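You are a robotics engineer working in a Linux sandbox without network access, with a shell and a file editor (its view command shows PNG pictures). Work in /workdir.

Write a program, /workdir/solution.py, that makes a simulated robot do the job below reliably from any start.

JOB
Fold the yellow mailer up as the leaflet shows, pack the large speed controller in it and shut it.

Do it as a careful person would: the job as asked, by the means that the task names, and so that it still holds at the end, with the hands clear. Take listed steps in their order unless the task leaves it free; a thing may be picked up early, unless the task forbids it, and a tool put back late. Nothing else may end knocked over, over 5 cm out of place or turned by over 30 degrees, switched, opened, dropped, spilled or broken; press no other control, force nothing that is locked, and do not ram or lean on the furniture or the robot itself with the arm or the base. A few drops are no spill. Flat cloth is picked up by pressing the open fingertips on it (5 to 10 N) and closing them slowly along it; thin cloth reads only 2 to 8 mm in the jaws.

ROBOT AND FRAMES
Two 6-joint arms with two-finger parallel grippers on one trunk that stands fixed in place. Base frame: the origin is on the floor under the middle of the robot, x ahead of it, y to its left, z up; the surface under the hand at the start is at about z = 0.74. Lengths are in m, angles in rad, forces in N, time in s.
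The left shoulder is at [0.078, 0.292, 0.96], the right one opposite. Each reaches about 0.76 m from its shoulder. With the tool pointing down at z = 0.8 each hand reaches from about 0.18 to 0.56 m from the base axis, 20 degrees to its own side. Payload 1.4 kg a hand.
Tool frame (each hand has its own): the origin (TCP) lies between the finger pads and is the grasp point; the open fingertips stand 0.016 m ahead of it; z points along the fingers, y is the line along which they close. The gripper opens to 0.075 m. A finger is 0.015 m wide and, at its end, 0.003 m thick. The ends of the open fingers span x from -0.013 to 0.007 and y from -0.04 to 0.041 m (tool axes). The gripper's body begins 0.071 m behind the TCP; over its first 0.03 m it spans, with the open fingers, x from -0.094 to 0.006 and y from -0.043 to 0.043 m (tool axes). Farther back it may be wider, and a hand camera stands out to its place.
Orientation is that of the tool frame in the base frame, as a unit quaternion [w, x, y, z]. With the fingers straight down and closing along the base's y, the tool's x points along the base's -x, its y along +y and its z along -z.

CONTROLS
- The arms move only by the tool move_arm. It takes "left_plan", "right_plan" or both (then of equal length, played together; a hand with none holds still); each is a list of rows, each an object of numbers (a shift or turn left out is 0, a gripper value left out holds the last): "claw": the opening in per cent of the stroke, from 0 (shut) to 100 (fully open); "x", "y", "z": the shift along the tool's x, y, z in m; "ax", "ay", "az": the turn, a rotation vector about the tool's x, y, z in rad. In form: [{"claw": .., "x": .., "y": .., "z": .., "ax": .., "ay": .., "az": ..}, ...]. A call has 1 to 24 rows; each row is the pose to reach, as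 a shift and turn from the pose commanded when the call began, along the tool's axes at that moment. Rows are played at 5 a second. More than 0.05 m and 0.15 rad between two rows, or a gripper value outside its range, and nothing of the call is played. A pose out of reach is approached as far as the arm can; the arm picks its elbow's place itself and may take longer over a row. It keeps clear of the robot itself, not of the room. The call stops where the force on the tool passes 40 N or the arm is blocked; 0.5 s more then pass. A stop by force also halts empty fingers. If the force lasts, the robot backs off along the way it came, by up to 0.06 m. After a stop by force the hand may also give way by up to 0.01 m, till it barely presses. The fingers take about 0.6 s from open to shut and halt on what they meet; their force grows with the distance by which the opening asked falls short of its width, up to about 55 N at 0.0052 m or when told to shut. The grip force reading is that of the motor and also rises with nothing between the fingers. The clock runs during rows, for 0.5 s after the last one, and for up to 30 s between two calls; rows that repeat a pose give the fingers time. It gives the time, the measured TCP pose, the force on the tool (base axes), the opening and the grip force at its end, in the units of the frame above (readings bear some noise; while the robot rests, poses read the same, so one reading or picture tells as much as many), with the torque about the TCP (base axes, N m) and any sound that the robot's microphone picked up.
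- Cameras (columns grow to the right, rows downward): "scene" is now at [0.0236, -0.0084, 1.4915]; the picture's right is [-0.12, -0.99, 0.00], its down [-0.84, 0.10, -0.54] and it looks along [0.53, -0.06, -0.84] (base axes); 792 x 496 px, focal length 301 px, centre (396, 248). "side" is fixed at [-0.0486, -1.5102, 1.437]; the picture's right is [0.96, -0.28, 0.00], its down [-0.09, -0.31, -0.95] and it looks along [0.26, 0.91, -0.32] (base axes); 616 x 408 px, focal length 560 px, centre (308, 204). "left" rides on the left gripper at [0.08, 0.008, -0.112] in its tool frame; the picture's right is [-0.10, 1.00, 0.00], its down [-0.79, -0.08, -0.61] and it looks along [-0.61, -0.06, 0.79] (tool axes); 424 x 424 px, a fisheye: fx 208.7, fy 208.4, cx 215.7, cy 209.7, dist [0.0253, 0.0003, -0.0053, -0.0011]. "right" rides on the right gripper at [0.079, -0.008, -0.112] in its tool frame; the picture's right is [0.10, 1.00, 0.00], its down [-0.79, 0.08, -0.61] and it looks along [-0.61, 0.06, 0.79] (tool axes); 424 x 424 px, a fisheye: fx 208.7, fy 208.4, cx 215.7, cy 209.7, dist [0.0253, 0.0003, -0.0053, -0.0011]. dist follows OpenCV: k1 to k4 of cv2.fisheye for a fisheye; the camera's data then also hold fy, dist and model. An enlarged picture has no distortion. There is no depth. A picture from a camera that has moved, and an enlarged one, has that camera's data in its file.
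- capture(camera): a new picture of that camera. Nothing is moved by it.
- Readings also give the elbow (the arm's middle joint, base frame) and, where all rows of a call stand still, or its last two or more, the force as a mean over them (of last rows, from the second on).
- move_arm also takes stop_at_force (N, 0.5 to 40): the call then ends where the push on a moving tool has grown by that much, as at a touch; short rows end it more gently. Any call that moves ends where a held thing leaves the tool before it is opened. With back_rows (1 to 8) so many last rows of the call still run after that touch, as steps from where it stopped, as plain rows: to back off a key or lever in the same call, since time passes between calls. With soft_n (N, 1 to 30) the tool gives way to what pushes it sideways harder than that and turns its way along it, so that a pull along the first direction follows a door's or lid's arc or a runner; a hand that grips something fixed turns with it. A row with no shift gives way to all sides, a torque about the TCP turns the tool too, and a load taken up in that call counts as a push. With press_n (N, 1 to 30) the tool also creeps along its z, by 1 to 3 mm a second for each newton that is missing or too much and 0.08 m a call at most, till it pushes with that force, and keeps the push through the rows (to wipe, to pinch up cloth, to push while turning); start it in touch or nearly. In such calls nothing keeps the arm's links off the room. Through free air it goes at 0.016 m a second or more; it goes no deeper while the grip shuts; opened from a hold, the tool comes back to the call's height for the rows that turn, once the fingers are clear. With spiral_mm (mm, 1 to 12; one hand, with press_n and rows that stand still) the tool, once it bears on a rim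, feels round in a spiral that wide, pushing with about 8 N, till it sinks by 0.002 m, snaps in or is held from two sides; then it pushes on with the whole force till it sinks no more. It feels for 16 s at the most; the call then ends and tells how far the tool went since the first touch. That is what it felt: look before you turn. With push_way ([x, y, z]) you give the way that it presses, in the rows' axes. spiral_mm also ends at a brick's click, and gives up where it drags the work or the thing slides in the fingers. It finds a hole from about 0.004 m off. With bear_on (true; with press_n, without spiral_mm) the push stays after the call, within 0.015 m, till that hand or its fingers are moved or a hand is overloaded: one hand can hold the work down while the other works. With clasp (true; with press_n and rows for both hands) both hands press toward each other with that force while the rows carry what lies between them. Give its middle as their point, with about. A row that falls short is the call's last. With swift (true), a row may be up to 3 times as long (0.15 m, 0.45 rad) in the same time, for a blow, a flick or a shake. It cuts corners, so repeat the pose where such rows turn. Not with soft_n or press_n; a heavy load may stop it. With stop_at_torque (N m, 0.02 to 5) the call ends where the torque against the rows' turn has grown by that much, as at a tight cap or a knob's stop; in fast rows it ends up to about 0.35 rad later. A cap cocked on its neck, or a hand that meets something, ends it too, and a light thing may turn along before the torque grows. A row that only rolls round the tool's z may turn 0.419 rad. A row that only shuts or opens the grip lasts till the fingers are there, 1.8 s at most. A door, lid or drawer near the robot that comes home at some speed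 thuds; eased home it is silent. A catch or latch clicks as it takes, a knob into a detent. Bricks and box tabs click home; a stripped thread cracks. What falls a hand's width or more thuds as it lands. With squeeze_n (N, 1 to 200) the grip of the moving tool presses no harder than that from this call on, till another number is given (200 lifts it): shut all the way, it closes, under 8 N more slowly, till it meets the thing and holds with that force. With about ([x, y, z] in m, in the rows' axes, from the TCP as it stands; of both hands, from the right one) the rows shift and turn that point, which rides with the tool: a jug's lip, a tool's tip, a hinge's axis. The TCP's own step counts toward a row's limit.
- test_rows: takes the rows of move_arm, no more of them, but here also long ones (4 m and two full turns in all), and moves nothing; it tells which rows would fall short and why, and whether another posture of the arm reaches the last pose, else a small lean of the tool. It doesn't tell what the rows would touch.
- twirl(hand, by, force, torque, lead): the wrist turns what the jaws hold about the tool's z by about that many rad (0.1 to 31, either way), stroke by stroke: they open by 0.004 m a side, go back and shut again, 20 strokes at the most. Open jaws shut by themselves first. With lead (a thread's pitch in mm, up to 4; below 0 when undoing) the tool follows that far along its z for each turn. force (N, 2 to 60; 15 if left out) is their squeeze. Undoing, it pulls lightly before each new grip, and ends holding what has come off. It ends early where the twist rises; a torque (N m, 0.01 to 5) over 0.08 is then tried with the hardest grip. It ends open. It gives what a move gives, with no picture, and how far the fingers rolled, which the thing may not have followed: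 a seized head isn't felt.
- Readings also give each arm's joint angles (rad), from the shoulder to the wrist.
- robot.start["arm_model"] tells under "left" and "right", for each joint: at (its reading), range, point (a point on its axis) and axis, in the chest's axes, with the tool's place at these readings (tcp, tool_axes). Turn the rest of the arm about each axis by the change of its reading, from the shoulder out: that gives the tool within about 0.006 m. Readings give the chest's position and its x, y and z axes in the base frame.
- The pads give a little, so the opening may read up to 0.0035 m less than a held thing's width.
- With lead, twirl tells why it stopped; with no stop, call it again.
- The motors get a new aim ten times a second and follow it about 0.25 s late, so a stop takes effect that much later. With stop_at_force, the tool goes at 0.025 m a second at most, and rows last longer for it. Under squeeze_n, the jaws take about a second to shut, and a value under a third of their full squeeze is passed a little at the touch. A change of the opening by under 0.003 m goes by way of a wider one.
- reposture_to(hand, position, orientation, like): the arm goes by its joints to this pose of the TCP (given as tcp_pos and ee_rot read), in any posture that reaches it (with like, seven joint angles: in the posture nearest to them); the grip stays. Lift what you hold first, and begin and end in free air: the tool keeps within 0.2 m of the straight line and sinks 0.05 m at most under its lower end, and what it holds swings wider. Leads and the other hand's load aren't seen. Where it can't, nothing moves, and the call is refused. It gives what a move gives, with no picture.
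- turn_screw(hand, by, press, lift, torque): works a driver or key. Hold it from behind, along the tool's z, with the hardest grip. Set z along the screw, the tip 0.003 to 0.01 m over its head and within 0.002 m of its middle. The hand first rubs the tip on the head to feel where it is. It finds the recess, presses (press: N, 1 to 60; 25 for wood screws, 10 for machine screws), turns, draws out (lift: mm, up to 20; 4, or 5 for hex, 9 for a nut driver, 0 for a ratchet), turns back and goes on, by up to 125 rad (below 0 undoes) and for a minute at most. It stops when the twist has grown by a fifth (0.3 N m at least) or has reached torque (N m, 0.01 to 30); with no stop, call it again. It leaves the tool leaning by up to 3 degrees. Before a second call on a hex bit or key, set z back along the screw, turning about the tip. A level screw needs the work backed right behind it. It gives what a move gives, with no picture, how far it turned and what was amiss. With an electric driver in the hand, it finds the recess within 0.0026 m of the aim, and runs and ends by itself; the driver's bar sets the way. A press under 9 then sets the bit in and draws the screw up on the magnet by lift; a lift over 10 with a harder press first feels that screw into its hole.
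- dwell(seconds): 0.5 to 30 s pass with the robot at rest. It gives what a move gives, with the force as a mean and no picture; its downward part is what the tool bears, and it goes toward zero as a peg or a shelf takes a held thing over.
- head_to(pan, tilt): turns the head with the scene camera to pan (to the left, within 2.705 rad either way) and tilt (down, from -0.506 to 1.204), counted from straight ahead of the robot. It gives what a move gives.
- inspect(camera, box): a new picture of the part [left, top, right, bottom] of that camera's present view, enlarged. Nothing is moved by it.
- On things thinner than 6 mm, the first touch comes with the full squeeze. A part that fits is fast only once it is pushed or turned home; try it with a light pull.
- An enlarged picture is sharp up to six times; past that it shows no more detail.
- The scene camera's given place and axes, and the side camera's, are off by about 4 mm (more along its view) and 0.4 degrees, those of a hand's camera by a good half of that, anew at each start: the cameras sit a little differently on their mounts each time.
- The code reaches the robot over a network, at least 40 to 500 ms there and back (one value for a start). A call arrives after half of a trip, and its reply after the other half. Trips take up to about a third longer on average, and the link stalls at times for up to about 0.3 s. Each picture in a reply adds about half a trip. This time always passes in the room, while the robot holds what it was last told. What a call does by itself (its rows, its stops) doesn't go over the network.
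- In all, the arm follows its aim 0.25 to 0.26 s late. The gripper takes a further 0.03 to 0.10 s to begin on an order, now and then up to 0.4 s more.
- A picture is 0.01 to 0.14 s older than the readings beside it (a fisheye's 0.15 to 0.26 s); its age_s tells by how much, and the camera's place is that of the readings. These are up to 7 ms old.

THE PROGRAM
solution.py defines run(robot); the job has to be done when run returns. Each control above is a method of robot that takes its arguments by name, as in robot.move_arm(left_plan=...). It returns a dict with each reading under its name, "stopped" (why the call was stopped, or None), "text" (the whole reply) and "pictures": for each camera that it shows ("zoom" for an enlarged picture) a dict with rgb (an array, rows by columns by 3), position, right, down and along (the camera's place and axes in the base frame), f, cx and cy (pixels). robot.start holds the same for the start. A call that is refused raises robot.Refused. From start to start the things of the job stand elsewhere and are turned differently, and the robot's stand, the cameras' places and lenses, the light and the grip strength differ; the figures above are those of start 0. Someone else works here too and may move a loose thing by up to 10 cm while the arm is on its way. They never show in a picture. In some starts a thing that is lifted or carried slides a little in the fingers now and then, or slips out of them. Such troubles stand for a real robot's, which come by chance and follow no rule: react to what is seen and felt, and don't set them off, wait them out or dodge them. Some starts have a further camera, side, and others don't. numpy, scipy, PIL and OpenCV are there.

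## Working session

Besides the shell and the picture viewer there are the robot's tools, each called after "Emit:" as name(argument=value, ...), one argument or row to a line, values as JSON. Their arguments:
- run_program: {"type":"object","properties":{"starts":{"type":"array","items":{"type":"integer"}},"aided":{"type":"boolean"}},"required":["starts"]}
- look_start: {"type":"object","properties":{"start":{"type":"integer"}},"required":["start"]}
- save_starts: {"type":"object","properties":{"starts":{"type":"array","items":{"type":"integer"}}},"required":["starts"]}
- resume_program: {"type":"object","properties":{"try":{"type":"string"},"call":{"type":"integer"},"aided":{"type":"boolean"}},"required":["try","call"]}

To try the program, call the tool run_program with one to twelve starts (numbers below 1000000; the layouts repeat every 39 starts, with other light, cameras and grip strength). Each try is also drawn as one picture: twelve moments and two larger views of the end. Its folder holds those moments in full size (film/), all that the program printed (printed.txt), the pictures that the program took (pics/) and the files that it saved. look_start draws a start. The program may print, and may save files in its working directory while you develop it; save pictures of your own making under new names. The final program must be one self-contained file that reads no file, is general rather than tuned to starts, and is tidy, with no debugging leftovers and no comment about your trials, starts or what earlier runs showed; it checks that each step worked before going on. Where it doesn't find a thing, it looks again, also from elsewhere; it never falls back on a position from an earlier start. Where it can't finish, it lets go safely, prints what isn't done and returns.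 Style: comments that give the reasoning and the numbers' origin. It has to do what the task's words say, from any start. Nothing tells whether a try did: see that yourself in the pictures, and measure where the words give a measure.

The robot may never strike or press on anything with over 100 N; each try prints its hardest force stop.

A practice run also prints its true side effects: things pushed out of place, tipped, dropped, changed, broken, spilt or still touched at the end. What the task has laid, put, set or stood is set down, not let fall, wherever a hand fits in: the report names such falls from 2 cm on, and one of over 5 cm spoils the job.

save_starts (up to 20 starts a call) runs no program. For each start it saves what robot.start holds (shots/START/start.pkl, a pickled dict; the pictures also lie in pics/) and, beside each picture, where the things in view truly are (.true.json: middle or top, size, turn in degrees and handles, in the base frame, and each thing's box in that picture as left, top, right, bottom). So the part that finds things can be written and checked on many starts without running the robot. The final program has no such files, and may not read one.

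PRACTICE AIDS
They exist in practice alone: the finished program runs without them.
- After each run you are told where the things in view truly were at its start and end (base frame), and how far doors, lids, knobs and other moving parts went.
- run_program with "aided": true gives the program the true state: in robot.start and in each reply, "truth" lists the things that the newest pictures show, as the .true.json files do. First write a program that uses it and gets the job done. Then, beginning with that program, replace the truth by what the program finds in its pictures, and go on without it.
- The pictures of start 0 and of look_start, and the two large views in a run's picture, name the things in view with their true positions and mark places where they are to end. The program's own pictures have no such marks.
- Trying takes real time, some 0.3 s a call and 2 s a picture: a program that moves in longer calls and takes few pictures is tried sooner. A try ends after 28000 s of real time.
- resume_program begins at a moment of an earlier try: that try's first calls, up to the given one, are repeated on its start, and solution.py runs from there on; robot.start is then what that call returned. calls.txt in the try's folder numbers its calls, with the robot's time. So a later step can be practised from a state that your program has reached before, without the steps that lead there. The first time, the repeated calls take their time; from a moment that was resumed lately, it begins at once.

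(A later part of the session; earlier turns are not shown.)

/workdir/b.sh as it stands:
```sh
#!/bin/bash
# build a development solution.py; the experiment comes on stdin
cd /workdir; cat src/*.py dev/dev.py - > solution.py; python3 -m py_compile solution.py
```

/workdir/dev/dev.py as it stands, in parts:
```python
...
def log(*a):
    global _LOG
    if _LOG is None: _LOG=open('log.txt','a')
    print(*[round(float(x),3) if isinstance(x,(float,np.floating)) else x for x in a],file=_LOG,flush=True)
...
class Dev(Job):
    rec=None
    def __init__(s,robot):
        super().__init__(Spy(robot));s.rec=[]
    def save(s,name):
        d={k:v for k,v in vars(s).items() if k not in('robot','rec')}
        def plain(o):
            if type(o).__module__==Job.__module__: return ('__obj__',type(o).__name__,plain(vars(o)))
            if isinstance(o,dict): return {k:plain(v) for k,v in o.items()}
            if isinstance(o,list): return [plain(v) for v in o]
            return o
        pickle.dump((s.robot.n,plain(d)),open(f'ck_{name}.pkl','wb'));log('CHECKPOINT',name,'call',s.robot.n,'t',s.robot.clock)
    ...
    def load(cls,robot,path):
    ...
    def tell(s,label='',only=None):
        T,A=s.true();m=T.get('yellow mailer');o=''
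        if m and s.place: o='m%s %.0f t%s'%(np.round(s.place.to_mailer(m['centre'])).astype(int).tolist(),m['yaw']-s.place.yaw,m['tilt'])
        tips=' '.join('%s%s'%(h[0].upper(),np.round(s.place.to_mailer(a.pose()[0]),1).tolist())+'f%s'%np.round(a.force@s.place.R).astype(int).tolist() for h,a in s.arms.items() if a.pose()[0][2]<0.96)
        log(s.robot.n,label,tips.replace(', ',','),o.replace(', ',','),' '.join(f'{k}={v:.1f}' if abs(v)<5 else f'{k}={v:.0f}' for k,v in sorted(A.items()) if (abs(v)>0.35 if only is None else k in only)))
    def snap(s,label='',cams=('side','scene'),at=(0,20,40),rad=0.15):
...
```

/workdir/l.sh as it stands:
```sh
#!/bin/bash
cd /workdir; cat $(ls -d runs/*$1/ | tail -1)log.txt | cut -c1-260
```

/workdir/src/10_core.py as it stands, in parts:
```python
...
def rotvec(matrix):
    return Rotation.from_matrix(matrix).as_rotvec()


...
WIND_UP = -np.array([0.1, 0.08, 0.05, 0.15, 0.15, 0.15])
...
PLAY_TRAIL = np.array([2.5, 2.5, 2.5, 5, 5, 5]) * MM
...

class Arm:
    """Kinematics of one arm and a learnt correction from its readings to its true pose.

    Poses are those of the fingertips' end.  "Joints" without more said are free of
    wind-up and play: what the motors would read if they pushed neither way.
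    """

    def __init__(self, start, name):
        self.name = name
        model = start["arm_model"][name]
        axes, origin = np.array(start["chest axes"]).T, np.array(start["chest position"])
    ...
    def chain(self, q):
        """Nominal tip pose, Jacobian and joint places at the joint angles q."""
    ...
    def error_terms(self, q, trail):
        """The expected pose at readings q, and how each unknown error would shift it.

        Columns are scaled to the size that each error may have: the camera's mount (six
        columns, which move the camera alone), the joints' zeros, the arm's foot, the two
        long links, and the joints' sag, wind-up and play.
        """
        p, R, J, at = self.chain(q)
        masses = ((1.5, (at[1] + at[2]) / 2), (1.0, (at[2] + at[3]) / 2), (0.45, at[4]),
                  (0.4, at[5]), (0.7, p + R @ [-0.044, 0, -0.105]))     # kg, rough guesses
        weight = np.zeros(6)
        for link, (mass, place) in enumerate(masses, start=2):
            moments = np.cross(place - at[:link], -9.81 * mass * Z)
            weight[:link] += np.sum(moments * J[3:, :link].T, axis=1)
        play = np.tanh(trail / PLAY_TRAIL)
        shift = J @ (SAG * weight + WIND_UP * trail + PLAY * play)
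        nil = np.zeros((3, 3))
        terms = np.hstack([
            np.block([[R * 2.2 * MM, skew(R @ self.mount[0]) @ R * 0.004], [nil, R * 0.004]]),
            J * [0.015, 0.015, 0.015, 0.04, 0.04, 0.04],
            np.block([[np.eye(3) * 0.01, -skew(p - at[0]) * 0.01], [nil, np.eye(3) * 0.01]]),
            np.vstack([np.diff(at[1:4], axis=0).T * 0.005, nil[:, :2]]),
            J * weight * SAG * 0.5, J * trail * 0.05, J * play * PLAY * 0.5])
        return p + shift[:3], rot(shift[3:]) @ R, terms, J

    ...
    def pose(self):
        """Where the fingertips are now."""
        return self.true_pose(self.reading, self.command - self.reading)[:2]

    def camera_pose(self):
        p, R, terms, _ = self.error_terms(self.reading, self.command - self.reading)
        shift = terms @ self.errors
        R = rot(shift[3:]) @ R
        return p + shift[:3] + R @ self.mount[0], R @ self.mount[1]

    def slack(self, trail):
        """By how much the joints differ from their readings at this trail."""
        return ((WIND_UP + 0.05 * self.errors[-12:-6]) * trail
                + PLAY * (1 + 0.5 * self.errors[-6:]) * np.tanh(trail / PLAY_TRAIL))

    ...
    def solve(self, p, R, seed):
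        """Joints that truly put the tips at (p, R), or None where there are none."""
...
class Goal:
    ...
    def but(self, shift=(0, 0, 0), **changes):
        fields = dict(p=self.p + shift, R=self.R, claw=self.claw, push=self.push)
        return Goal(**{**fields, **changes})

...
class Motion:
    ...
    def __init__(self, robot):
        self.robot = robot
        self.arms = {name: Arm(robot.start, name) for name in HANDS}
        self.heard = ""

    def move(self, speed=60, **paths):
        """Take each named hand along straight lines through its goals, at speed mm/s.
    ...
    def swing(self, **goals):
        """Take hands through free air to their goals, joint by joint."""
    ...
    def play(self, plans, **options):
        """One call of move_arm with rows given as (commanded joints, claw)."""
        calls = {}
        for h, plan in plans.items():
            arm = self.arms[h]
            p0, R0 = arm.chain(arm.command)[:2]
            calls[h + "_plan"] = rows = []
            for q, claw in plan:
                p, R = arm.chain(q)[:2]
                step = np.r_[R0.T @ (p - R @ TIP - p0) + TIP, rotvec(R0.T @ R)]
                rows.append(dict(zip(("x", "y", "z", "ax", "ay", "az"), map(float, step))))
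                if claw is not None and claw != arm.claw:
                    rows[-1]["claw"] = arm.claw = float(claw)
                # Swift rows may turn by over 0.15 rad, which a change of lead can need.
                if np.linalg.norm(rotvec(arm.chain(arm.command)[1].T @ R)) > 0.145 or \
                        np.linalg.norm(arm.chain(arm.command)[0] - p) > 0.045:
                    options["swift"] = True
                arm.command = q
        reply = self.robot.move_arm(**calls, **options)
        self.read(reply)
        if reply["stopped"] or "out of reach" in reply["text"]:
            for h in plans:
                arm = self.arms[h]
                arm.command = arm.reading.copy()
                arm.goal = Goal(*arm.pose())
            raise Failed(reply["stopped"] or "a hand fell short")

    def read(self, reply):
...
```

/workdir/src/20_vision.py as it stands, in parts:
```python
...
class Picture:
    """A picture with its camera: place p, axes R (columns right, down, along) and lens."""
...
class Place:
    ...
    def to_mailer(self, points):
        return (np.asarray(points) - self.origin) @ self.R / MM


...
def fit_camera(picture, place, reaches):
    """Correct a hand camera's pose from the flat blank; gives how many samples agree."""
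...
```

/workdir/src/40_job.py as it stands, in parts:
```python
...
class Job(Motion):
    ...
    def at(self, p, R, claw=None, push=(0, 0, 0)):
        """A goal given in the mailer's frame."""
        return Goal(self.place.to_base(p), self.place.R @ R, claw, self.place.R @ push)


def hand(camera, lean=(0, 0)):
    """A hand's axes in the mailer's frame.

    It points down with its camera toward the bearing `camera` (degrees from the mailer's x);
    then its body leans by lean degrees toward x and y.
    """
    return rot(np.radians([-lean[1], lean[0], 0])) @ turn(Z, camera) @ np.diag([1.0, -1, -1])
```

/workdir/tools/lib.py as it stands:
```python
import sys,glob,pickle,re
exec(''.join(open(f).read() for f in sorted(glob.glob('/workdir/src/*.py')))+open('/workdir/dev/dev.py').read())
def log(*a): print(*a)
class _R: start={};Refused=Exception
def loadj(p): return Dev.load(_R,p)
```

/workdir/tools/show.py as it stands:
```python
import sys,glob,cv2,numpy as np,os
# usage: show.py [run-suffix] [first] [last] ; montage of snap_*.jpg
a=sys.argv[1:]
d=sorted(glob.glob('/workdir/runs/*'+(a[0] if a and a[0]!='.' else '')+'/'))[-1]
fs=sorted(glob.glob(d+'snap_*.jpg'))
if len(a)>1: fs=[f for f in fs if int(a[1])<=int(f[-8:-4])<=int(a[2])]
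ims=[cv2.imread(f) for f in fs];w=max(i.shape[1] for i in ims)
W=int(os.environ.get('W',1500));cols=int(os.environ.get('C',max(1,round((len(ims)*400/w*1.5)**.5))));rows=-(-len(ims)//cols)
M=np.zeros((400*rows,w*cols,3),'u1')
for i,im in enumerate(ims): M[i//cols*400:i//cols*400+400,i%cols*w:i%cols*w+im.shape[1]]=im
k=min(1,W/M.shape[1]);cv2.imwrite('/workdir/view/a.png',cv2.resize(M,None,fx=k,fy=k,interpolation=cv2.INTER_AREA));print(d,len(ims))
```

Emit:
resume_program(
  try="009_start28",
  call=37,
  aided=true,
)

```text
start 28: the program ran to its end; ended at 85 s after 9 calls; force stops 0; side effects: return box front is still touched; return box back is still touched; picture: runs/014_start28/film.png
truly, at the start (base frame, m): yellow mailer middle [0.406, 0.127, 0.741], turned -70.0 degrees; large speed controller middle [0.524, -0.156, 0.758], turned 98.0 degrees; yellow mailer inside top [0.41, 0.128, 0.743], turned -70.0 degrees; blue plug middle [0.372, -0.531, 0.746], turned -180.0 degrees; orange plug middle [0.317, -0.531, 0.746], turned -180.0 degrees; blue lead middle [0.375, -0.415, 0.743]; orange lead middle [0.32, -0.415, 0.743]; red plug middle [0.262, -0.529, 0.746], turned -180.0 degrees; red lead middle [0.265, -0.415, 0.743]; yellow mailer left front ear middle [0.299, 0.197, 0.741], turned to -0.0 degrees (shut 90.0, open 0.0); yellow mailer left outer wall middle [0.369, 0.23, 0.741], turned to -0.0 degrees (shut 90.0, open 0.0); yellow mailer front wall middle [0.333, 0.1, 0.741], turned to 0.0 degrees (shut 90.0, open 0.0); blue plug middle [0.372, -0.298, 0.746], turned 0.0 degrees; yellow mailer left wall top middle [0.359, 0.258, 0.741], turned to -0.0 degrees (shut 90.0, open 0.0); orange plug middle [0.317, -0.298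, 0.746], turned 0.0 degrees; yellow mailer left inner wall middle [0.349, 0.285, 0.741], turned to -0.0 degrees (shut 90.0, open 0.0)
truly, at the end (base frame, m): yellow mailer middle [0.388, 0.079, 0.742], turned -75.0 degrees; large speed controller middle [0.524, -0.156, 0.758], turned 98.0 degrees; yellow mailer inside top [0.392, 0.08, 0.743], turned -75.0 degrees; yellow mailer back wall middle [0.463, 0.099, 0.741], turned to 0.1 degrees (shut 90.0, open 0.0); yellow mailer front wall middle [0.313, 0.059, 0.742], turned to 0.1 degrees (shut 90.0, open 0.0); yellow mailer right front ear middle [0.34, -0.04, 0.742], turned to 0.0 degrees (shut 90.0, open 0.0); yellow mailer right back ear middle [0.488, -0.001, 0.742], turned to 0.1 degrees (shut 90.0, open 0.0); yellow mailer lid middle [0.537, 0.118, 0.742], turned to 0.1 degrees (shut 90.0, open 0.0); yellow mailer right outer wall middle [0.416, -0.028, 0.742], turned to 0.0 degrees (shut 90.0, open 0.0); yellow mailer right lid wing middle [0.561, 0.03, 0.742], turned to 0.0 degrees (shut 90.0, open 0.0); yellow mailer left back ear middle [0.436, 0.197, 0.742], turned to 0.2 degrees (shut 90.0, open 0.0); yellow mailer right wall top middle [0.424, -0.056, 0.742], turned to 0.0 degrees (shut 90.0, open 0.0); yellow mailer left front ear middle [0.288, 0.158, 0.742], turned to 0.0 degrees (shut 90.0, open 0.0); yellow mailer left outer wall middle [0.36, 0.185, 0.742], turned to 0.0 degrees (shut 90.0, open 0.0); yellow mailer left lid wing middle [0.515, 0.206, 0.742], turned to 0.1 degrees (shut 90.0, open 0.0); yellow mailer right inner wall middle [0.431, -0.085, 0.742], turned to -0.0 degrees (shut 90.0, open 0.0)
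truly, parts that move: yellow mailer left front ear turns from 90 (shut) to 0 (open) degrees: -0 at the start, -0 to -0 on the way, 0 at the end; yellow mailer left outer wall turns from 90 (shut) to 0 (open) degrees: -0 at the start, -0 to -0 on the way, 0 at the end; yellow mailer front wall turns from 90 (shut) to 0 (open) degrees: 0 at the start, 0 to 0.1 on the way, 0.1 at the end; yellow mailer left wall top turns from 90 (shut) to 0 (open) degrees: -0 at the start, -0 to -0 on the way, -0 at the end; yellow mailer left inner wall turns from 90 (shut) to 0 (open) degrees: -0 at the start, -0 to -0 on the way, -0 at the end; yellow mailer back wall turns from 90 (shut) to 0 (open) degrees: 0 at the start, 0 to 0.1 on the way, 0.1 at the end; yellow mailer right front ear turns from 90 (shut) to 0 (open) degrees: 0 at the start, 0 to 0 on the way, 0 at the end; yellow mailer right back ear turns from 90 (shut) to 0 (open) degrees: 0 at the start, 0 to 0.1 on the way, 0.1 at the end
^^^^^^^^^^^^^^^^^^^^^^^^^^^^^^^^^^^^^^^^^^^^^^^^^^^^^^^^^^^
  File "solution.py", line 294, in play
    raise Failed(reply["stopped"] or "a hand fell short")
<run_path>.Failed: stopped in row 5 (right hand): the arm was blocked (hand on something outside); the commanded pose is now the measured one
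```

```bash
cd /workdir; ./l.sh; python3 tools/show.py
```

```text
40  L[30.1,56.9,8.8]f[3,1,21] R[31.9,-77.6,6.5]f[2,-3,1] m[0,2,2] 0 t0 
41  L[30.1,57.0,8.8]f[2,1,20] R[34.0,-71.3,6.1]f[3,-3,2] m[0,2,2] 0 t0 
45 snap push L[30.9,58.9,9.2]f[1,3,19] R[41.7,-75.1,5.2]f[5,-14,0] m[0,2,2] 0 t0 
  !! 46 ['stops so far: 1', 'stopped in row 5 (right hand): the arm was blocked (hand on something outside); the commanded pose is now the measured one']
Traceback (most recent call last):
  File "solution.py", line 647, in run
    try: experiment(j)
         ~~~~~~~~~~^^^
  File "solution.py", line 665, in experiment
    j.move(15,right=fin((30,-51.5-53*c,2+53*s),RR,push=(0,f*c+2*s,-f*s+2*c)));j.tell(a)
    ~~~~~~^^^^^^^^^^^^^^^^^^^^^^^^^^^^^^^^^^^^^^^^^^^^^^^^^^^^^^^^^^^^^^^^^^^
  File "solution.py", line 233, in move
    self.follow(tracks)
    ~~~~~~~~~~~^^^^^^^^
  File "solution.py", line 642, in follow
    super().follow(tracks,*a,**k)
    ~~~~~~~~~~~~~~^^^^^^^^^^^^^^^
  File "solution.py", line 267, in follow
    self.play({h: [plan[i] for i in part] for h, plan in plans.items()})
    ~~~~~~~~~^^^^^^^^^^^^^^^^^^^^^^^^^^^^^^^^^^^^^^^^^^^^^^^^^^^^^^^^^^^
  File "solution.py", line 294, in play
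    raise Failed(reply["stopped"] or "a hand fell short")
<run_path>.Failed: stopped in row 5 (right hand): the arm was blocked (hand on something outside); the commanded pose is now the measured one

/workdir/runs/014_start28/ 1
```

View /workdir/view/a.png

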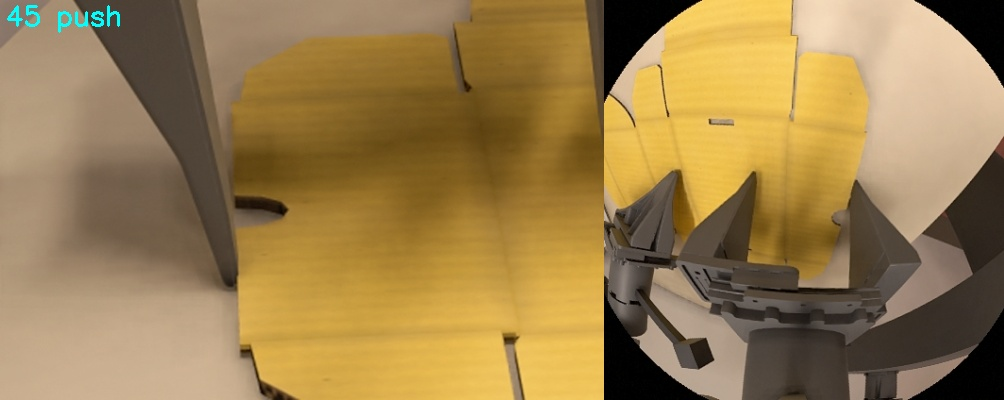

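```bash
cd /workdir; ls runs/014_start28/film; python3 - <<'E'
exec(open('/workdir/tools/lib.py').read())
np.set_printoptions(precision=3)
j=loadj('009_start28/ck_placed.pkl')
for r in pickle.load(open('/workdir/runs/014_start28/rec.pkl','rb')):
    if r['h']=='right': print(r['n'],r['reading'],(r['command']-r['reading']),r['err']*1000)
E
```

```text
00_71s.png
01_71s.png
02_71s.png
03_71s.png
04_71s.png
05_78s.png
06_78s.png
07_84s.png
08_84s.png
09_84s.png
10_85s.png
11_85s.png
38 [ 1.038  0.633  1.655  0.595  1.6   -0.78 ] [ 0.005  0.027 -0.023 -0.022  0.008 -0.013] [0.055 1.875 1.125]
39 [ 1.035  0.718  1.714  0.449  1.6   -0.768] [ 0.001  0.03   0.006 -0.012  0.002 -0.001] [0.469 1.382 0.81 ]
40 [ 1.036  0.733  1.71   0.464  1.6   -0.778] [ 0.001  0.03  -0.025  0.023  0.02  -0.012] [-2.16  -2.419 -0.716]
41 [ 1.019  0.752  1.677  0.487  1.597 -0.794] [-0.007  0.028 -0.025  0.014 -0.013 -0.01 ] [-3.313 -4.913 -1.113]
42 [ 1.009  0.746  1.677  0.482  1.618 -0.791] [-0.034 -0.009 -0.064 -0.244  0.104 -0.023] [ -5.03  -13.338  -2.063]
```

```bash
cd /workdir; python3 - <<'E'
exec(open('/workdir/tools/lib.py').read())
from PIL import Image
j=loadj('009_start28/ck_placed.pkl');a=j.arms['right']
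print(WIND_UP*100+5*a.errors[-12:-6], a.errors[-6:])
for run,n in(('014_start28',42),('011_start28',42),('010_start28',42)):
    f=sorted(glob.glob(f'/workdir/runs/{run}/pics/*_right.png'));print(f)
    f=[x for x in f if '000_' not in x][0]
    d=json.load(open(f[:-3]+'json'));d['rgb']=np.array(Image.open(f).convert('RGB'))
    r=[r for r in pickle.load(open(f'/workdir/runs/{run}/rec.pkl','rb')) if r['h']=='right' and r['n']==n][0]
    a.reading,a.command=r['reading'],r['command']
    pic=Picture(d);pic.p,pic.R=a.camera_pose();p,R=pic.p,pic.R;tip=R.T@(a.pose()[0]-p)
    c=fit_camera(pic,j.place,(20,10,5,3,3))
    miss=np.r_[pic.p+pic.R@tip-a.pose()[0],rotvec(pic.R@R.T)]
    print(c,j.place.to_mailer(a.pose()[0]),j.place.to_mailer(pic.p+pic.R@tip),'trail',(a.command-a.reading)*1000,'slack',a.slack(a.command-a.reading)*1000,'joint miss',np.linalg.solve(a.chain(a.reading)[2],miss)*1000)
E
```

```text
[-10.6 -11.1  -9.4 -11.8 -13.6 -13.2] [ 0.5  0.   0.  -0.3 -0.2 -0.8]
['/workdir/runs/014_start28/pics/058_right.png']
135 [ 41.7 -75.1   5.2] [ 35.8 -68.5   6.6] trail [ -33.9   -9.2  -64.3 -244.   104.4  -23.3] slack [  6.4   1.    6.1  29.7 -15.5   4.6] joint miss [ -1.8   8.7 -20.9  -9.1  -3.6  -1.7]
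['/workdir/runs/011_start28/pics/058_right.png', '/workdir/runs/011_start28/pics/065_right.png', '/workdir/runs/011_start28/pics/073_right.png', '/workdir/runs/011_start28/pics/077_right.png']
184 [157.7  24.8   4.7] [154.2  24.7   5.9] trail [  42.6   -1.3    2.9  -80.2 -159.9   17.3] slack [-7.3  0.1 -0.3 10.3 23.  -3.8] joint miss [  1.2   7.5 -17.5  14.8 -15.7   1.1]
['/workdir/runs/010_start28/pics/057_right.png', '/workdir/runs/010_start28/pics/063_right.png', '/workdir/runs/010_start28/pics/069_right.png', '/workdir/runs/010_start28/pics/073_right.png']
268 [196.5  27.    2.3] [193.9  25.8   2.7] trail [ 27.3 -22.4  20.8  -1.4 -60.4  -1. ] slack [-5.7  2.5 -2.   0.4  9.6  0.4] joint miss [ 3.5  2.9 -5.2  8.2 -6.2  0.6]
```

```bash
cd /workdir; python3 - <<'E'
s=open('src/10_core.py').read()
s=s.replace('''        play = np.tanh(trail / PLAY_TRAIL)
        shift =''','''        play, trail = np.tanh(trail / PLAY_TRAIL), winding(trail)
        shift =''')
s=s.replace("self.errors[-12:-6]) * trail","self.errors[-12:-6]) * winding(trail)")
s=s.replace('''

class Arm:''','''

def winding(trail):
    """The trail that counts for wind-up: beyond the friction's range only a fifth does."""
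    return 0.2 * trail + 0.8 * np.clip(trail, -0.03, 0.03)


class Arm:''')
s=s.replace('''        self.heard = ""
''','''        self.options = {}
''')
s=s.replace("reply = self.robot.move_arm(**calls, **options)","reply = self.robot.move_arm(**calls, **options, **self.options)\n        self.options = {}")
open('src/10_core.py','w').write(s)
s=open('dev/dev.py').read()
s=s.replace("    rec=None\n","    rec=None;options={}\n")
s=s.replace("astype(int).tolist() for h,a in s.arms","astype(int).tolist()+('w%.0f'%(a.width*1000) if a.width>.002 else '') for h,a in s.arms")
open('dev/dev.py','w').write(s)
E
./b.sh <<'E'
RESUME='009_start28/ck_placed.pkl'
def experiment(j):
    R=hand(0)
    j.swing(right=j.at((45,-75,50),R,92))
    j.move(40,right=j.at((45,-75,6),hand(0,(0,-3))))
    j.move(20,right=j.at((45,-75,3),hand(0,(0,-3)),push=(0,0,-3)));j.tell()
    j.options=dict(squeeze_n=8)
    j.move(20,right=j.at((45,-75,3),hand(0,(0,-3)),70,push=(0,0,-14)));j.snap('push',('side','right'),at=(30,-75,10),rad=.07)
    w=j.arms['right'].width*1000;d=w-53
    for a in (5,10,20,30,40,50,60):
        c,s=np.cos(np.radians(a)),np.sin(np.radians(a))
        A=np.array([45,-51.5+d,4.5]);B=np.array([45,-51.5-53*c,1.7+53*s]);lean=np.degrees(np.arctan2(B[2]-A[2],A[1]-B[1]))
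        j.move(25,right=j.at((A+B)/2,hand(0,(0,lean)),push=(0,0,-12)));j.tell(a)
        if a in(20,60): j.snap('up',('side','right'),at=(30,-80,20),rad=.08)
    j.move(30,right=j.arms['right'].goal.but(claw=100));j.snap('off',('side','right'),at=(30,-80,20),rad=.08)
    j.robot.dwell(seconds=5);j.tell()
    j.save('f')
E
```

```text
(no output)
```

Emit:
resume_program(
  try="009_start28",
  call=37,
  aided=true,
)

```text
start 28: the program ran to its end; ended at 89 s after 13 calls; force stops 0; side effects: return box is still touched; picture: runs/015_start28/film.png
truly, at the start (base frame, m): yellow mailer middle [0.406, 0.127, 0.741], turned -70.0 degrees; large speed controller middle [0.524, -0.156, 0.758], turned 98.0 degrees; yellow mailer inside top [0.41, 0.128, 0.743], turned -70.0 degrees; blue plug middle [0.372, -0.531, 0.746], turned -180.0 degrees; orange plug middle [0.317, -0.531, 0.746], turned -180.0 degrees; blue lead middle [0.375, -0.415, 0.743]; orange lead middle [0.32, -0.415, 0.743]; red plug middle [0.262, -0.529, 0.746], turned -180.0 degrees; red lead middle [0.265, -0.415, 0.743]; yellow mailer left front ear middle [0.299, 0.197, 0.741], turned to -0.0 degrees (shut 90.0, open 0.0); yellow mailer left outer wall middle [0.369, 0.23, 0.741], turned to -0.0 degrees (shut 90.0, open 0.0); yellow mailer front wall middle [0.333, 0.1, 0.741], turned to 0.0 degrees (shut 90.0, open 0.0); blue plug middle [0.372, -0.298, 0.746], turned 0.0 degrees; yellow mailer left wall top middle [0.359, 0.258, 0.741], turned to -0.0 degrees (shut 90.0, open 0.0); orange plug middle [0.317, -0.298, 0.746], turned 0.0 degrees; yellow mailer left inner wall middle [0.349, 0.285, 0.741], turned to -0.0 degrees (shut 90.0, open 0.0)
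truly, at the end (base frame, m): yellow mailer middle [0.388, 0.079, 0.741], turned -75.0 degrees; large speed controller middle [0.524, -0.156, 0.758], turned 98.0 degrees; yellow mailer inside top [0.392, 0.08, 0.743], turned -75.0 degrees; yellow mailer front wall middle [0.313, 0.059, 0.742], turned to 1.2 degrees (shut 90.0, open 0.0); yellow mailer right front ear middle [0.34, -0.039, 0.742], turned to 0.0 degrees (shut 90.0, open 0.0); yellow mailer right outer wall middle [0.416, -0.027, 0.742], turned to 0.1 degrees (shut 90.0, open 0.0); yellow mailer right wall top middle [0.423, -0.056, 0.742], turned to 0.0 degrees (shut 90.0, open 0.0); yellow mailer right inner wall middle [0.431, -0.084, 0.742], turned to -0.0 degrees (shut 90.0, open 0.0); yellow mailer back wall middle [0.463, 0.099, 0.742], turned to 0.0 degrees (shut 90.0, open 0.0); yellow mailer left front ear middle [0.288, 0.158, 0.742], turned to 0.0 degrees (shut 90.0, open 0.0); yellow mailer right back ear middle [0.488, 0.0, 0.742], turned to 0.0 degrees (shut 90.0, open 0.0); yellow mailer left outer wall middle [0.36, 0.185, 0.742], turned to 0.2 degrees (shut 90.0, open 0.0); yellow mailer left wall top middle [0.352, 0.214, 0.742], turned to -0.0 degrees (shut 90.0, open 0.0); yellow mailer left back ear middle [0.436, 0.197, 0.742], turned to 0.2 degrees (shut 90.0, open 0.0); yellow mailer right lid wing middle [0.561, 0.03, 0.742], turned to 0.0 degrees (shut 90.0, open 0.0); yellow mailer lid middle [0.537, 0.118, 0.742], turned to 0.0 degrees (shut 90.0, open 0.0)
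truly, parts that move: yellow mailer left front ear turns from 90 (shut) to 0 (open) degrees: -0 at the start, -0 to -0 on the way, 0 at the end; yellow mailer left outer wall turns from 90 (shut) to 0 (open) degrees: -0 at the start, -0 to 0.2 on the way, 0.2 at the end; yellow mailer front wall turns from 90 (shut) to 0 (open) degrees: 0 at the start, 0 to 1.2 on the way, 1.2 at the end; yellow mailer left wall top turns from 90 (shut) to 0 (open) degrees: -0 at the start, -0 to -0 on the way, -0 at the end; yellow mailer left inner wall turns from 90 (shut) to 0 (open) degrees: -0 at the start, -0 to -0 on the way, -0 at the end; yellow mailer right front ear turns from 90 (shut) to 0 (open) degrees: 0 at the start, 0 to 0 on the way, 0 at the end; yellow mailer right outer wall turns from 90 (shut) to 0 (open) degrees: 0 at the start, 0 to 0.1 on the way, 0.1 at the end; yellow mailer right wall top turns from 90 (shut) to 0 (open) degrees: 0 at the start, 0 to 0 on the way, 0 at the end
,right=j.at((A+B)/2,hand(0,(0,lean)),push=(0,0,-12)));j.tell(a)
    ~~~~~~^^^^^^^^^^^^^^^^^^^^^^^^^^^^^^^^^^^^^^^^^^^^^^^^^^^^^^^^
  File "solution.py", line 235, in move
    raise Failed(f"the {h} hand cannot reach {between.p.round(3)}")
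<run_path>.Failed: the right hand cannot reach [0.3 0.  0.8]
```

```bash
cd /workdir; ./l.sh; python3 tools/show.py
```

```text
40  R[46.9,-78.0,2.4]f[4,-4,2]w69 m[1,2,1] 0 t0 
44 snap push R[45.7,-77.4,1.1]f[1,-4,15]w62 m[0,2,1] 0 t0 
45 5 R[45.7,-77.4,3.6]f[-1,-5,15]w55 m[0,2,1] 0 t0 F=1.2
46 10 R[46.1,-77.5,5.7]f[-1,-2,11]w54 m[0,1,1] 0 t0 F=1.2
47 20 R[45.9,-75.9,9.6]f[1,-4,12]w53 m[0,1,1] 0 t0 F=1.2
49 snap up R[45.9,-75.9,9.6]f[1,-4,12]w53 m[0,1,1] 0 t0 F=1.2
50 30 R[45.3,-72.0,12.6]f[7,-13,14]w52 m[0,2,1] 0 t0 F=1.2
Traceback (most recent call last):
  File "solution.py", line 653, in run
    try: experiment(j)
         ~~~~~~~~~~^^^
  File "solution.py", line 669, in experiment
    j.move(25,right=j.at((A+B)/2,hand(0,(0,lean)),push=(0,0,-12)));j.tell(a)
    ~~~~~~^^^^^^^^^^^^^^^^^^^^^^^^^^^^^^^^^^^^^^^^^^^^^^^^^^^^^^^^
  File "solution.py", line 235, in move
    raise Failed(f"the {h} hand cannot reach {between.p.round(3)}")
<run_path>.Failed: the right hand cannot reach [0.3 0.  0.8]

/workdir/runs/015_start28/ 2
```

View /workdir/view/a.png

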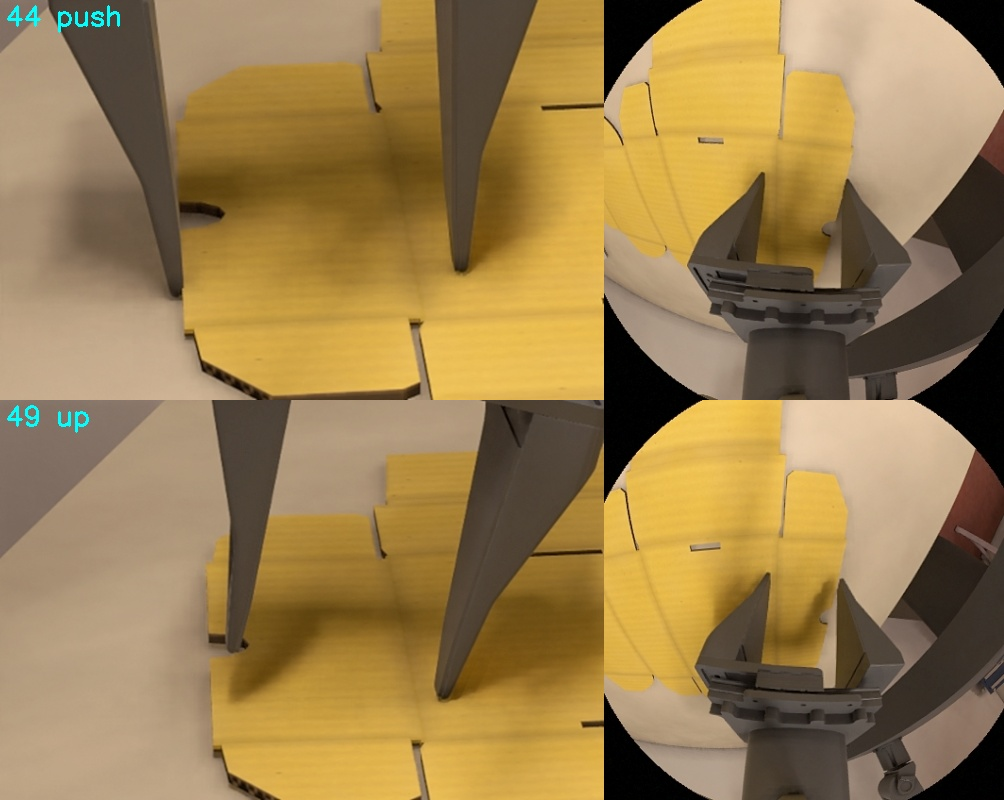

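```bash
cd /workdir; ./b.sh <<'E'
RESUME='009_start28/ck_placed.pkl'
def onehand(j,h,H,u,L,cam,sq,P,angs,rad=.07):
    H=np.array(H,float);u=np.array(u,float)
    hd=lambda l:hand(cam,-u[:2]*l)
    M=H+u*(L+6-35)
    j.swing(**{h:j.at(M+Z*50,hd(0),93)})
    j.move(40,**{h:j.at(M+Z*6,hd(-3))})
    j.move(20,**{h:j.at(M+Z*3,hd(-3),push=(0,0,-P))});j.tell()
    j.options=dict(squeeze_n=sq)
    j.move(20,**{h:j.at(M+Z*3,hd(-3),40,push=(0,0,-P))});j.robot.dwell(seconds=1);j.read(j.robot.last);j.snap('push',('side',h),at=M,rad=rad);log(j.robot.last[h+'_grasp_force'])
    w=j.arms[h].width*1000;d=w-L
    for a in angs:
        c,s=np.cos(np.radians(a)),np.sin(np.radians(a))
        A=H-u*d+Z*3.5;B=H+u*L*c+Z*(1+L*s);lean=np.degrees(np.arctan2(B[2]-A[2],(B-A)@u))
        j.move(25,**{h:j.at((A+B)/2,hd(lean),push=(0,0,-P))});j.tell(a)
    j.snap('up',('side',h),at=M+Z*10,rad=rad)
    j.move(30,**{h:j.arms[h].goal.but(claw=100,push=(0,0,-2))});j.tell('open')
    j.move(30,**{h:j.arms[h].goal.but((0,0,.06),push=(0,0,0))});j.tell('off')
    j.robot.dwell(seconds=5);j.tell()
def experiment(j):
    onehand(j,'right',(80,-73,0),X,47,270,10,14,(5,10,20,30,40,50,60))
    onehand(j,'right',(45,-51.5,0),-Y,53,0,18,22,(5,10,20,28))
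E
```

```text
(no output)
```

Emit:
resume_program(
  try="009_start28",
  call=37,
  aided=true,
)

```text
start 28: the program ran to its end; ended at 93 s after 14 calls; force stops 0; side effects: return box front is still touched; picture: runs/016_start28/film.png
truly, at the start (base frame, m): yellow mailer middle [0.406, 0.127, 0.741], turned -70.0 degrees; large speed controller middle [0.524, -0.156, 0.758], turned 98.0 degrees; yellow mailer inside top [0.41, 0.128, 0.743], turned -70.0 degrees; blue plug middle [0.372, -0.531, 0.746], turned -180.0 degrees; orange plug middle [0.317, -0.531, 0.746], turned -180.0 degrees; blue lead middle [0.375, -0.415, 0.743]; orange lead middle [0.32, -0.415, 0.743]; red plug middle [0.262, -0.529, 0.746], turned -180.0 degrees; red lead middle [0.265, -0.415, 0.743]; yellow mailer left front ear middle [0.299, 0.197, 0.741], turned to -0.0 degrees (shut 90.0, open 0.0); yellow mailer left outer wall middle [0.369, 0.23, 0.741], turned to -0.0 degrees (shut 90.0, open 0.0); yellow mailer front wall middle [0.333, 0.1, 0.741], turned to 0.0 degrees (shut 90.0, open 0.0); blue plug middle [0.372, -0.298, 0.746], turned 0.0 degrees; yellow mailer left wall top middle [0.359, 0.258, 0.741], turned to -0.0 degrees (shut 90.0, open 0.0); orange plug middle [0.317, -0.298, 0.746], turned 0.0 degrees; yellow mailer left inner wall middle [0.349, 0.285, 0.741], turned to -0.0 degrees (shut 90.0, open 0.0)
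truly, at the end (base frame, m): yellow mailer middle [0.395, 0.086, 0.742], turned -73.0 degrees; large speed controller middle [0.524, -0.156, 0.758], turned 98.0 degrees; yellow mailer inside top [0.398, 0.087, 0.743], turned -73.0 degrees; yellow mailer right front ear middle [0.35, -0.034, 0.742], turned to 2.5 degrees (shut 90.0, open 0.0); yellow mailer front wall middle [0.32, 0.064, 0.741], turned to 0.0 degrees (shut 90.0, open 0.0); yellow mailer right outer wall middle [0.426, -0.02, 0.742], turned to 0.1 degrees (shut 90.0, open 0.0); yellow mailer right wall top middle [0.435, -0.048, 0.742], turned to 0.0 degrees (shut 90.0, open 0.0); yellow mailer right inner wall middle [0.443, -0.076, 0.742], turned to -0.0 degrees (shut 90.0, open 0.0); yellow mailer right back ear middle [0.497, 0.01, 0.742], turned to 0.1 degrees (shut 90.0, open 0.0); yellow mailer back wall middle [0.469, 0.108, 0.742], turned to -0.0 degrees (shut 90.0, open 0.0); yellow mailer left front ear middle [0.292, 0.162, 0.742], turned to 0.0 degrees (shut 90.0, open 0.0); yellow mailer left outer wall middle [0.363, 0.191, 0.742], turned to 0.2 degrees (shut 90.0, open 0.0); yellow mailer right lid wing middle [0.569, 0.043, 0.742], turned to 0.1 degrees (shut 90.0, open 0.0); yellow mailer left wall top middle [0.355, 0.22, 0.742], turned to 0.0 degrees (shut 90.0, open 0.0); yellow mailer left back ear middle [0.439, 0.206, 0.742], turned to 0.2 degrees (shut 90.0, open 0.0); yellow mailer lid middle [0.543, 0.13, 0.742], turned to 0.0 degrees (shut 90.0, open 0.0)
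truly, parts that move: yellow mailer left front ear turns from 90 (shut) to 0 (open) degrees: -0 at the start, -0 to -0 on the way, 0 at the end; yellow mailer left outer wall turns from 90 (shut) to 0 (open) degrees: -0 at the start, -0 to 0.2 on the way, 0.2 at the end; yellow mailer front wall turns from 90 (shut) to 0 (open) degrees: 0 at the start, 0 to 0.1 on the way, 0 at the end; yellow mailer left wall top turns from 90 (shut) to 0 (open) degrees: -0 at the start, -0 to -0 on the way, 0 at the end; yellow mailer left inner wall turns from 90 (shut) to 0 (open) degrees: -0 at the start, -0 to -0 on the way, -0 at the end; yellow mailer right front ear turns from 90 (shut) to 0 (open) degrees: 0 at the start, 0 to 10.5 on the way, 2.5 at the end; yellow mailer right outer wall turns from 90 (shut) to 0 (open) degrees: 0 at the start, 0 to 0.1 on the way, 0.1 at the end; yellow mailer right wall top turns from 90 (shut) to 0 (open) degrees: 0 at the start, 0 to 0 on the way, 0 at the end
d
    j.move(25,**{h:j.at((A+B)/2,hd(lean),push=(0,0,-P))});j.tell(a)
    ~~~~~~^^^^^^^^^^^^^^^^^^^^^^^^^^^^^^^^^^^^^^^^^^^^^^^
  File "solution.py", line 235, in move
    raise Failed(f"the {h} hand cannot reach {between.p.round(3)}")
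<run_path>.Failed: the right hand cannot reach [ 0.3 -0.   0.8]
```

```bash
cd /workdir; ./l.sh; python3 tools/show.py
```

```text
40  R[97.1,-74.6,1.5]f[-1,-1,12]w69 m[1,2,1] 0 t0 
45 snap push R[99.0,-74.2,2.5]f[-2,2,12]w58 m[3,2,2] 0 t0 
10.1
46 5 R[99.5,-74.8,3.0]f[2,-2,13]w57 m[3,2,2] 0 t0 rfe=5
47 10 R[99.2,-75.1,5.2]f[3,-2,13]w57 m[3,2,2] 0 t0 rfe=10
48 20 R[92.2,-74.8,6.4]f[2,-1,12]w30 m[5,2,2] 0 t0 rfe=2.3
49 30 R[92.6,-74.5,8.0]f[3,-3,12]w30 m[5,2,2] 0 t0 rfe=2.3
50 40 R[91.2,-73.6,10.2]f[4,-4,11]w30 m[5,2,2] 0 t0 rfe=2.3
51 50 R[81.5,-63.7,10.4]f[13,-13,19]w29 m[-5,11,2] 2 t0 rfe=2.5
Traceback (most recent call last):
  File "solution.py", line 653, in run
    try: experiment(j)
         ~~~~~~~~~~^^^
  File "solution.py", line 677, in experiment
    onehand(j,'right',(80,-73,0),X,47,270,10,14,(5,10,20,30,40,50,60))
    ~~~~~~~^^^^^^^^^^^^^^^^^^^^^^^^^^^^^^^^^^^^^^^^^^^^^^^^^^^^^^^^^^^
  File "solution.py", line 671, in onehand
    j.move(25,**{h:j.at((A+B)/2,hd(lean),push=(0,0,-P))});j.tell(a)
    ~~~~~~^^^^^^^^^^^^^^^^^^^^^^^^^^^^^^^^^^^^^^^^^^^^^^^
  File "solution.py", line 235, in move
    raise Failed(f"the {h} hand cannot reach {between.p.round(3)}")
<run_path>.Failed: the right hand cannot reach [ 0.3 -0.   0.8]

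/workdir/runs/016_start28/ 1
```

View /workdir/view/a.png

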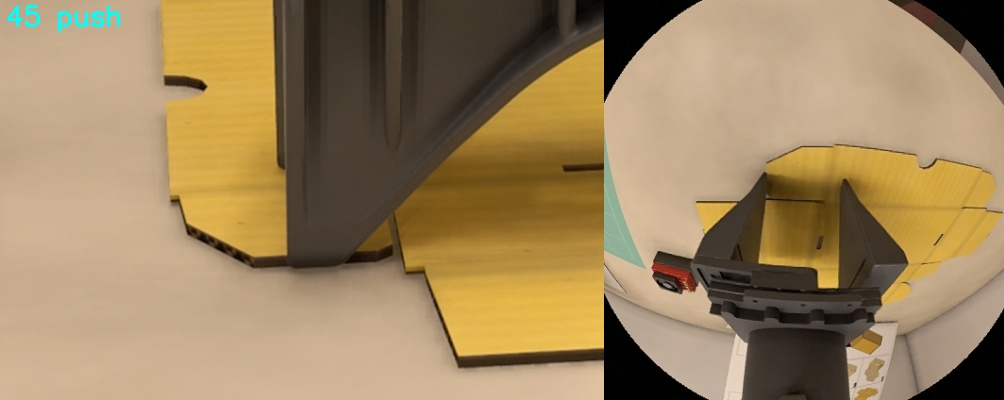

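```bash
cd /workdir; ./b.sh <<'E'
RESUME='009_start28/ck_placed.pkl'
def onehand(j,h,H,u,L,cam,sq,P,angs,rad=.04):
    H=np.array(H,float);u=np.array(u,float)
    hd=lambda l:hand(cam,-u[:2]*l)
    M=H+u*(L+6-35)
    j.swing(**{h:j.at(M+Z*50,hd(0),93)})
    j.move(40,**{h:j.at(M+Z*6,hd(-3))})
    j.move(20,**{h:j.at(M+Z*3,hd(-3),push=(0,0,-P))});j.tell()
    j.options=dict(squeeze_n=sq)
    j.move(20,**{h:j.at(M+Z*3,hd(-3),40,push=(0,0,-P))});j.robot.dwell(seconds=1);j.read(j.robot.last);j.snap('push',('side',),at=M+u*15,rad=rad);log(j.robot.last[h+'_grasp_force'],j.arms[h].width*1000)
    w=j.arms[h].width*1000;d=w-L
    for a in angs:
        c,s=np.cos(np.radians(a)),np.sin(np.radians(a))
        A=H-u*d+Z*3.5;B=H+u*L*c+Z*(1+L*s);lean=np.degrees(np.arctan2(B[2]-A[2],(B-A)@u))
        j.move(25,**{h:j.at((A+B)/2,hd(lean),push=(0,0,-P))});j.snap(str(a),('side',),at=M+u*15,rad=rad);log(j.robot.last[h+'_grasp_force'],j.arms[h].width*1000,np.degrees(rotvec(j.place.R.T@j.arms[h].pose()[1]@hd(0).T)))
def experiment(j):
    onehand(j,'right',(45,-51.5,0),-Y,53,0,18,22,(2,4,7,10,14,18,23))
E
```

```text
(no output)
```

Emit:
resume_program(
  try="009_start28",
  call=37,
  aided=true,
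)

```text
start 28: the program ran to its end; ended at 95 s after 21 calls; force stops 0; side effects: return box is still touched; return box front is still touched; picture: runs/017_start28/film.png
truly, at the start (base frame, m): yellow mailer middle [0.406, 0.127, 0.741], turned -70.0 degrees; large speed controller middle [0.524, -0.156, 0.758], turned 98.0 degrees; yellow mailer inside top [0.41, 0.128, 0.743], turned -70.0 degrees; blue plug middle [0.372, -0.531, 0.746], turned -180.0 degrees; orange plug middle [0.317, -0.531, 0.746], turned -180.0 degrees; blue lead middle [0.375, -0.415, 0.743]; orange lead middle [0.32, -0.415, 0.743]; red plug middle [0.262, -0.529, 0.746], turned -180.0 degrees; red lead middle [0.265, -0.415, 0.743]; yellow mailer left front ear middle [0.299, 0.197, 0.741], turned to -0.0 degrees (shut 90.0, open 0.0); yellow mailer left outer wall middle [0.369, 0.23, 0.741], turned to -0.0 degrees (shut 90.0, open 0.0); yellow mailer front wall middle [0.333, 0.1, 0.741], turned to 0.0 degrees (shut 90.0, open 0.0); blue plug middle [0.372, -0.298, 0.746], turned 0.0 degrees; yellow mailer left wall top middle [0.359, 0.258, 0.741], turned to -0.0 degrees (shut 90.0, open 0.0); orange plug middle [0.317, -0.298, 0.746], turned 0.0 degrees; yellow mailer left inner wall middle [0.349, 0.285, 0.741], turned to -0.0 degrees (shut 90.0, open 0.0)
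truly, at the end (base frame, m): yellow mailer middle [0.387, 0.078, 0.741], turned -75.0 degrees; large speed controller middle [0.524, -0.156, 0.758], turned 98.0 degrees; yellow mailer inside top [0.391, 0.079, 0.743], turned -75.0 degrees; yellow mailer front wall middle [0.313, 0.059, 0.751], turned to 21.7 degrees (shut 90.0, open 0.0); yellow mailer right front ear middle [0.341, -0.04, 0.751], turned to 0.0 degrees (shut 90.0, open 0.0); yellow mailer right outer wall middle [0.415, -0.028, 0.742], turned to 0.1 degrees (shut 90.0, open 0.0); yellow mailer right wall top middle [0.423, -0.057, 0.742], turned to 0.0 degrees (shut 90.0, open 0.0); yellow mailer right inner wall middle [0.43, -0.085, 0.742], turned to -0.0 degrees (shut 90.0, open 0.0); yellow mailer left front ear middle [0.288, 0.158, 0.751], turned to 0.0 degrees (shut 90.0, open 0.0); yellow mailer back wall middle [0.462, 0.098, 0.742], turned to -0.0 degrees (shut 90.0, open 0.0); yellow mailer right back ear middle [0.487, -0.001, 0.742], turned to 0.0 degrees (shut 90.0, open 0.0); yellow mailer left outer wall middle [0.359, 0.184, 0.742], turned to 0.0 degrees (shut 90.0, open 0.0); yellow mailer left wall top middle [0.351, 0.213, 0.742], turned to -0.0 degrees (shut 90.0, open 0.0); yellow mailer left back ear middle [0.435, 0.196, 0.742], turned to 0.2 degrees (shut 90.0, open 0.0); yellow mailer left inner wall middle [0.343, 0.241, 0.742], turned to -0.0 degrees (shut 90.0, open 0.0); yellow mailer right lid wing middle [0.56, 0.03, 0.742], turned to 0.0 degrees (shut 90.0, open 0.0)
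truly, parts that move: yellow mailer left front ear turns from 90 (shut) to 0 (open) degrees: -0 at the start, -0 to -0 on the way, 0 at the end; yellow mailer left outer wall turns from 90 (shut) to 0 (open) degrees: -0 at the start, -0 to -0 on the way, 0 at the end; yellow mailer front wall turns from 90 (shut) to 0 (open) degrees: 0 at the start, 0 to 21.7 on the way, 21.7 at the end; yellow mailer left wall top turns from 90 (shut) to 0 (open) degrees: -0 at the start, -0 to -0 on the way, -0 at the end; yellow mailer left inner wall turns from 90 (shut) to 0 (open) degrees: -0 at the start, -0 to -0 on the way, -0 at the end; yellow mailer right front ear turns from 90 (shut) to 0 (open) degrees: 0 at the start, 0 to 0 on the way, 0 at the end; yellow mailer right outer wall turns from 90 (shut) to 0 (open) degrees: 0 at the start, 0 to 0.1 on the way, 0.1 at the end; yellow mailer right wall top turns from 90 (shut) to 0 (open) degrees: 0 at the start, 0 to 0 on the way, 0 at the end
```

```bash
cd /workdir; ./l.sh; python3 tools/show.py
```

```text
40  R[44.2,-78.6,-0.4]f[1,0,20]w69 m[1,2,1] 0 t0 
44 snap push R[44.8,-79.8,0.2]f[-2,0,19]w59 m[1,1,1] 0 t0 
14.1 59.4
46 snap 2 R[44.9,-80.2,-0.3]f[-1,-5,21]w59 m[1,1,1] 0 t0 F=2.3
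14.5 59.3 [ 0.4 -1.3  0. ]
48 snap 4 R[45.1,-79.9,0.8]f[-2,-4,22]w59 m[1,1,1] 0 t0 F=4.3
16.1 59.0 [-1.1 -1.6 -0. ]
50 snap 7 R[45.5,-79.8,2.2]f[0,-5,21]w59 m[1,1,1] 0 t0 F=7
14.7 59.1 [-3.9 -1.8  0.1]
52 snap 10 R[46.2,-79.5,3.8]f[-1,-5,21]w59 m[1,1,1] 0 t0 F=10
14.1 58.9 [-6.6 -1.9  0.1]
54 snap 14 R[46.1,-78.7,5.6]f[0,-5,21]w58 m[1,1,1] 0 t0 F=15
15.1 58.2 [-10.3  -2.2   0.2]
56 snap 18 R[46.7,-80.0,7.6]f[-1,-4,20]w53 m[1,1,1] 0 t0 F=18
11.2 52.8 [-14.6  -2.    0. ]
58 snap 23 R[46.7,-80.3,8.6]f[1,-6,20]w50 m[1,1,1] 0 t0 F=22
15.8 50.0 [-19.2  -2.   -0. ]
/workdir/runs/017_start28/ 8
```

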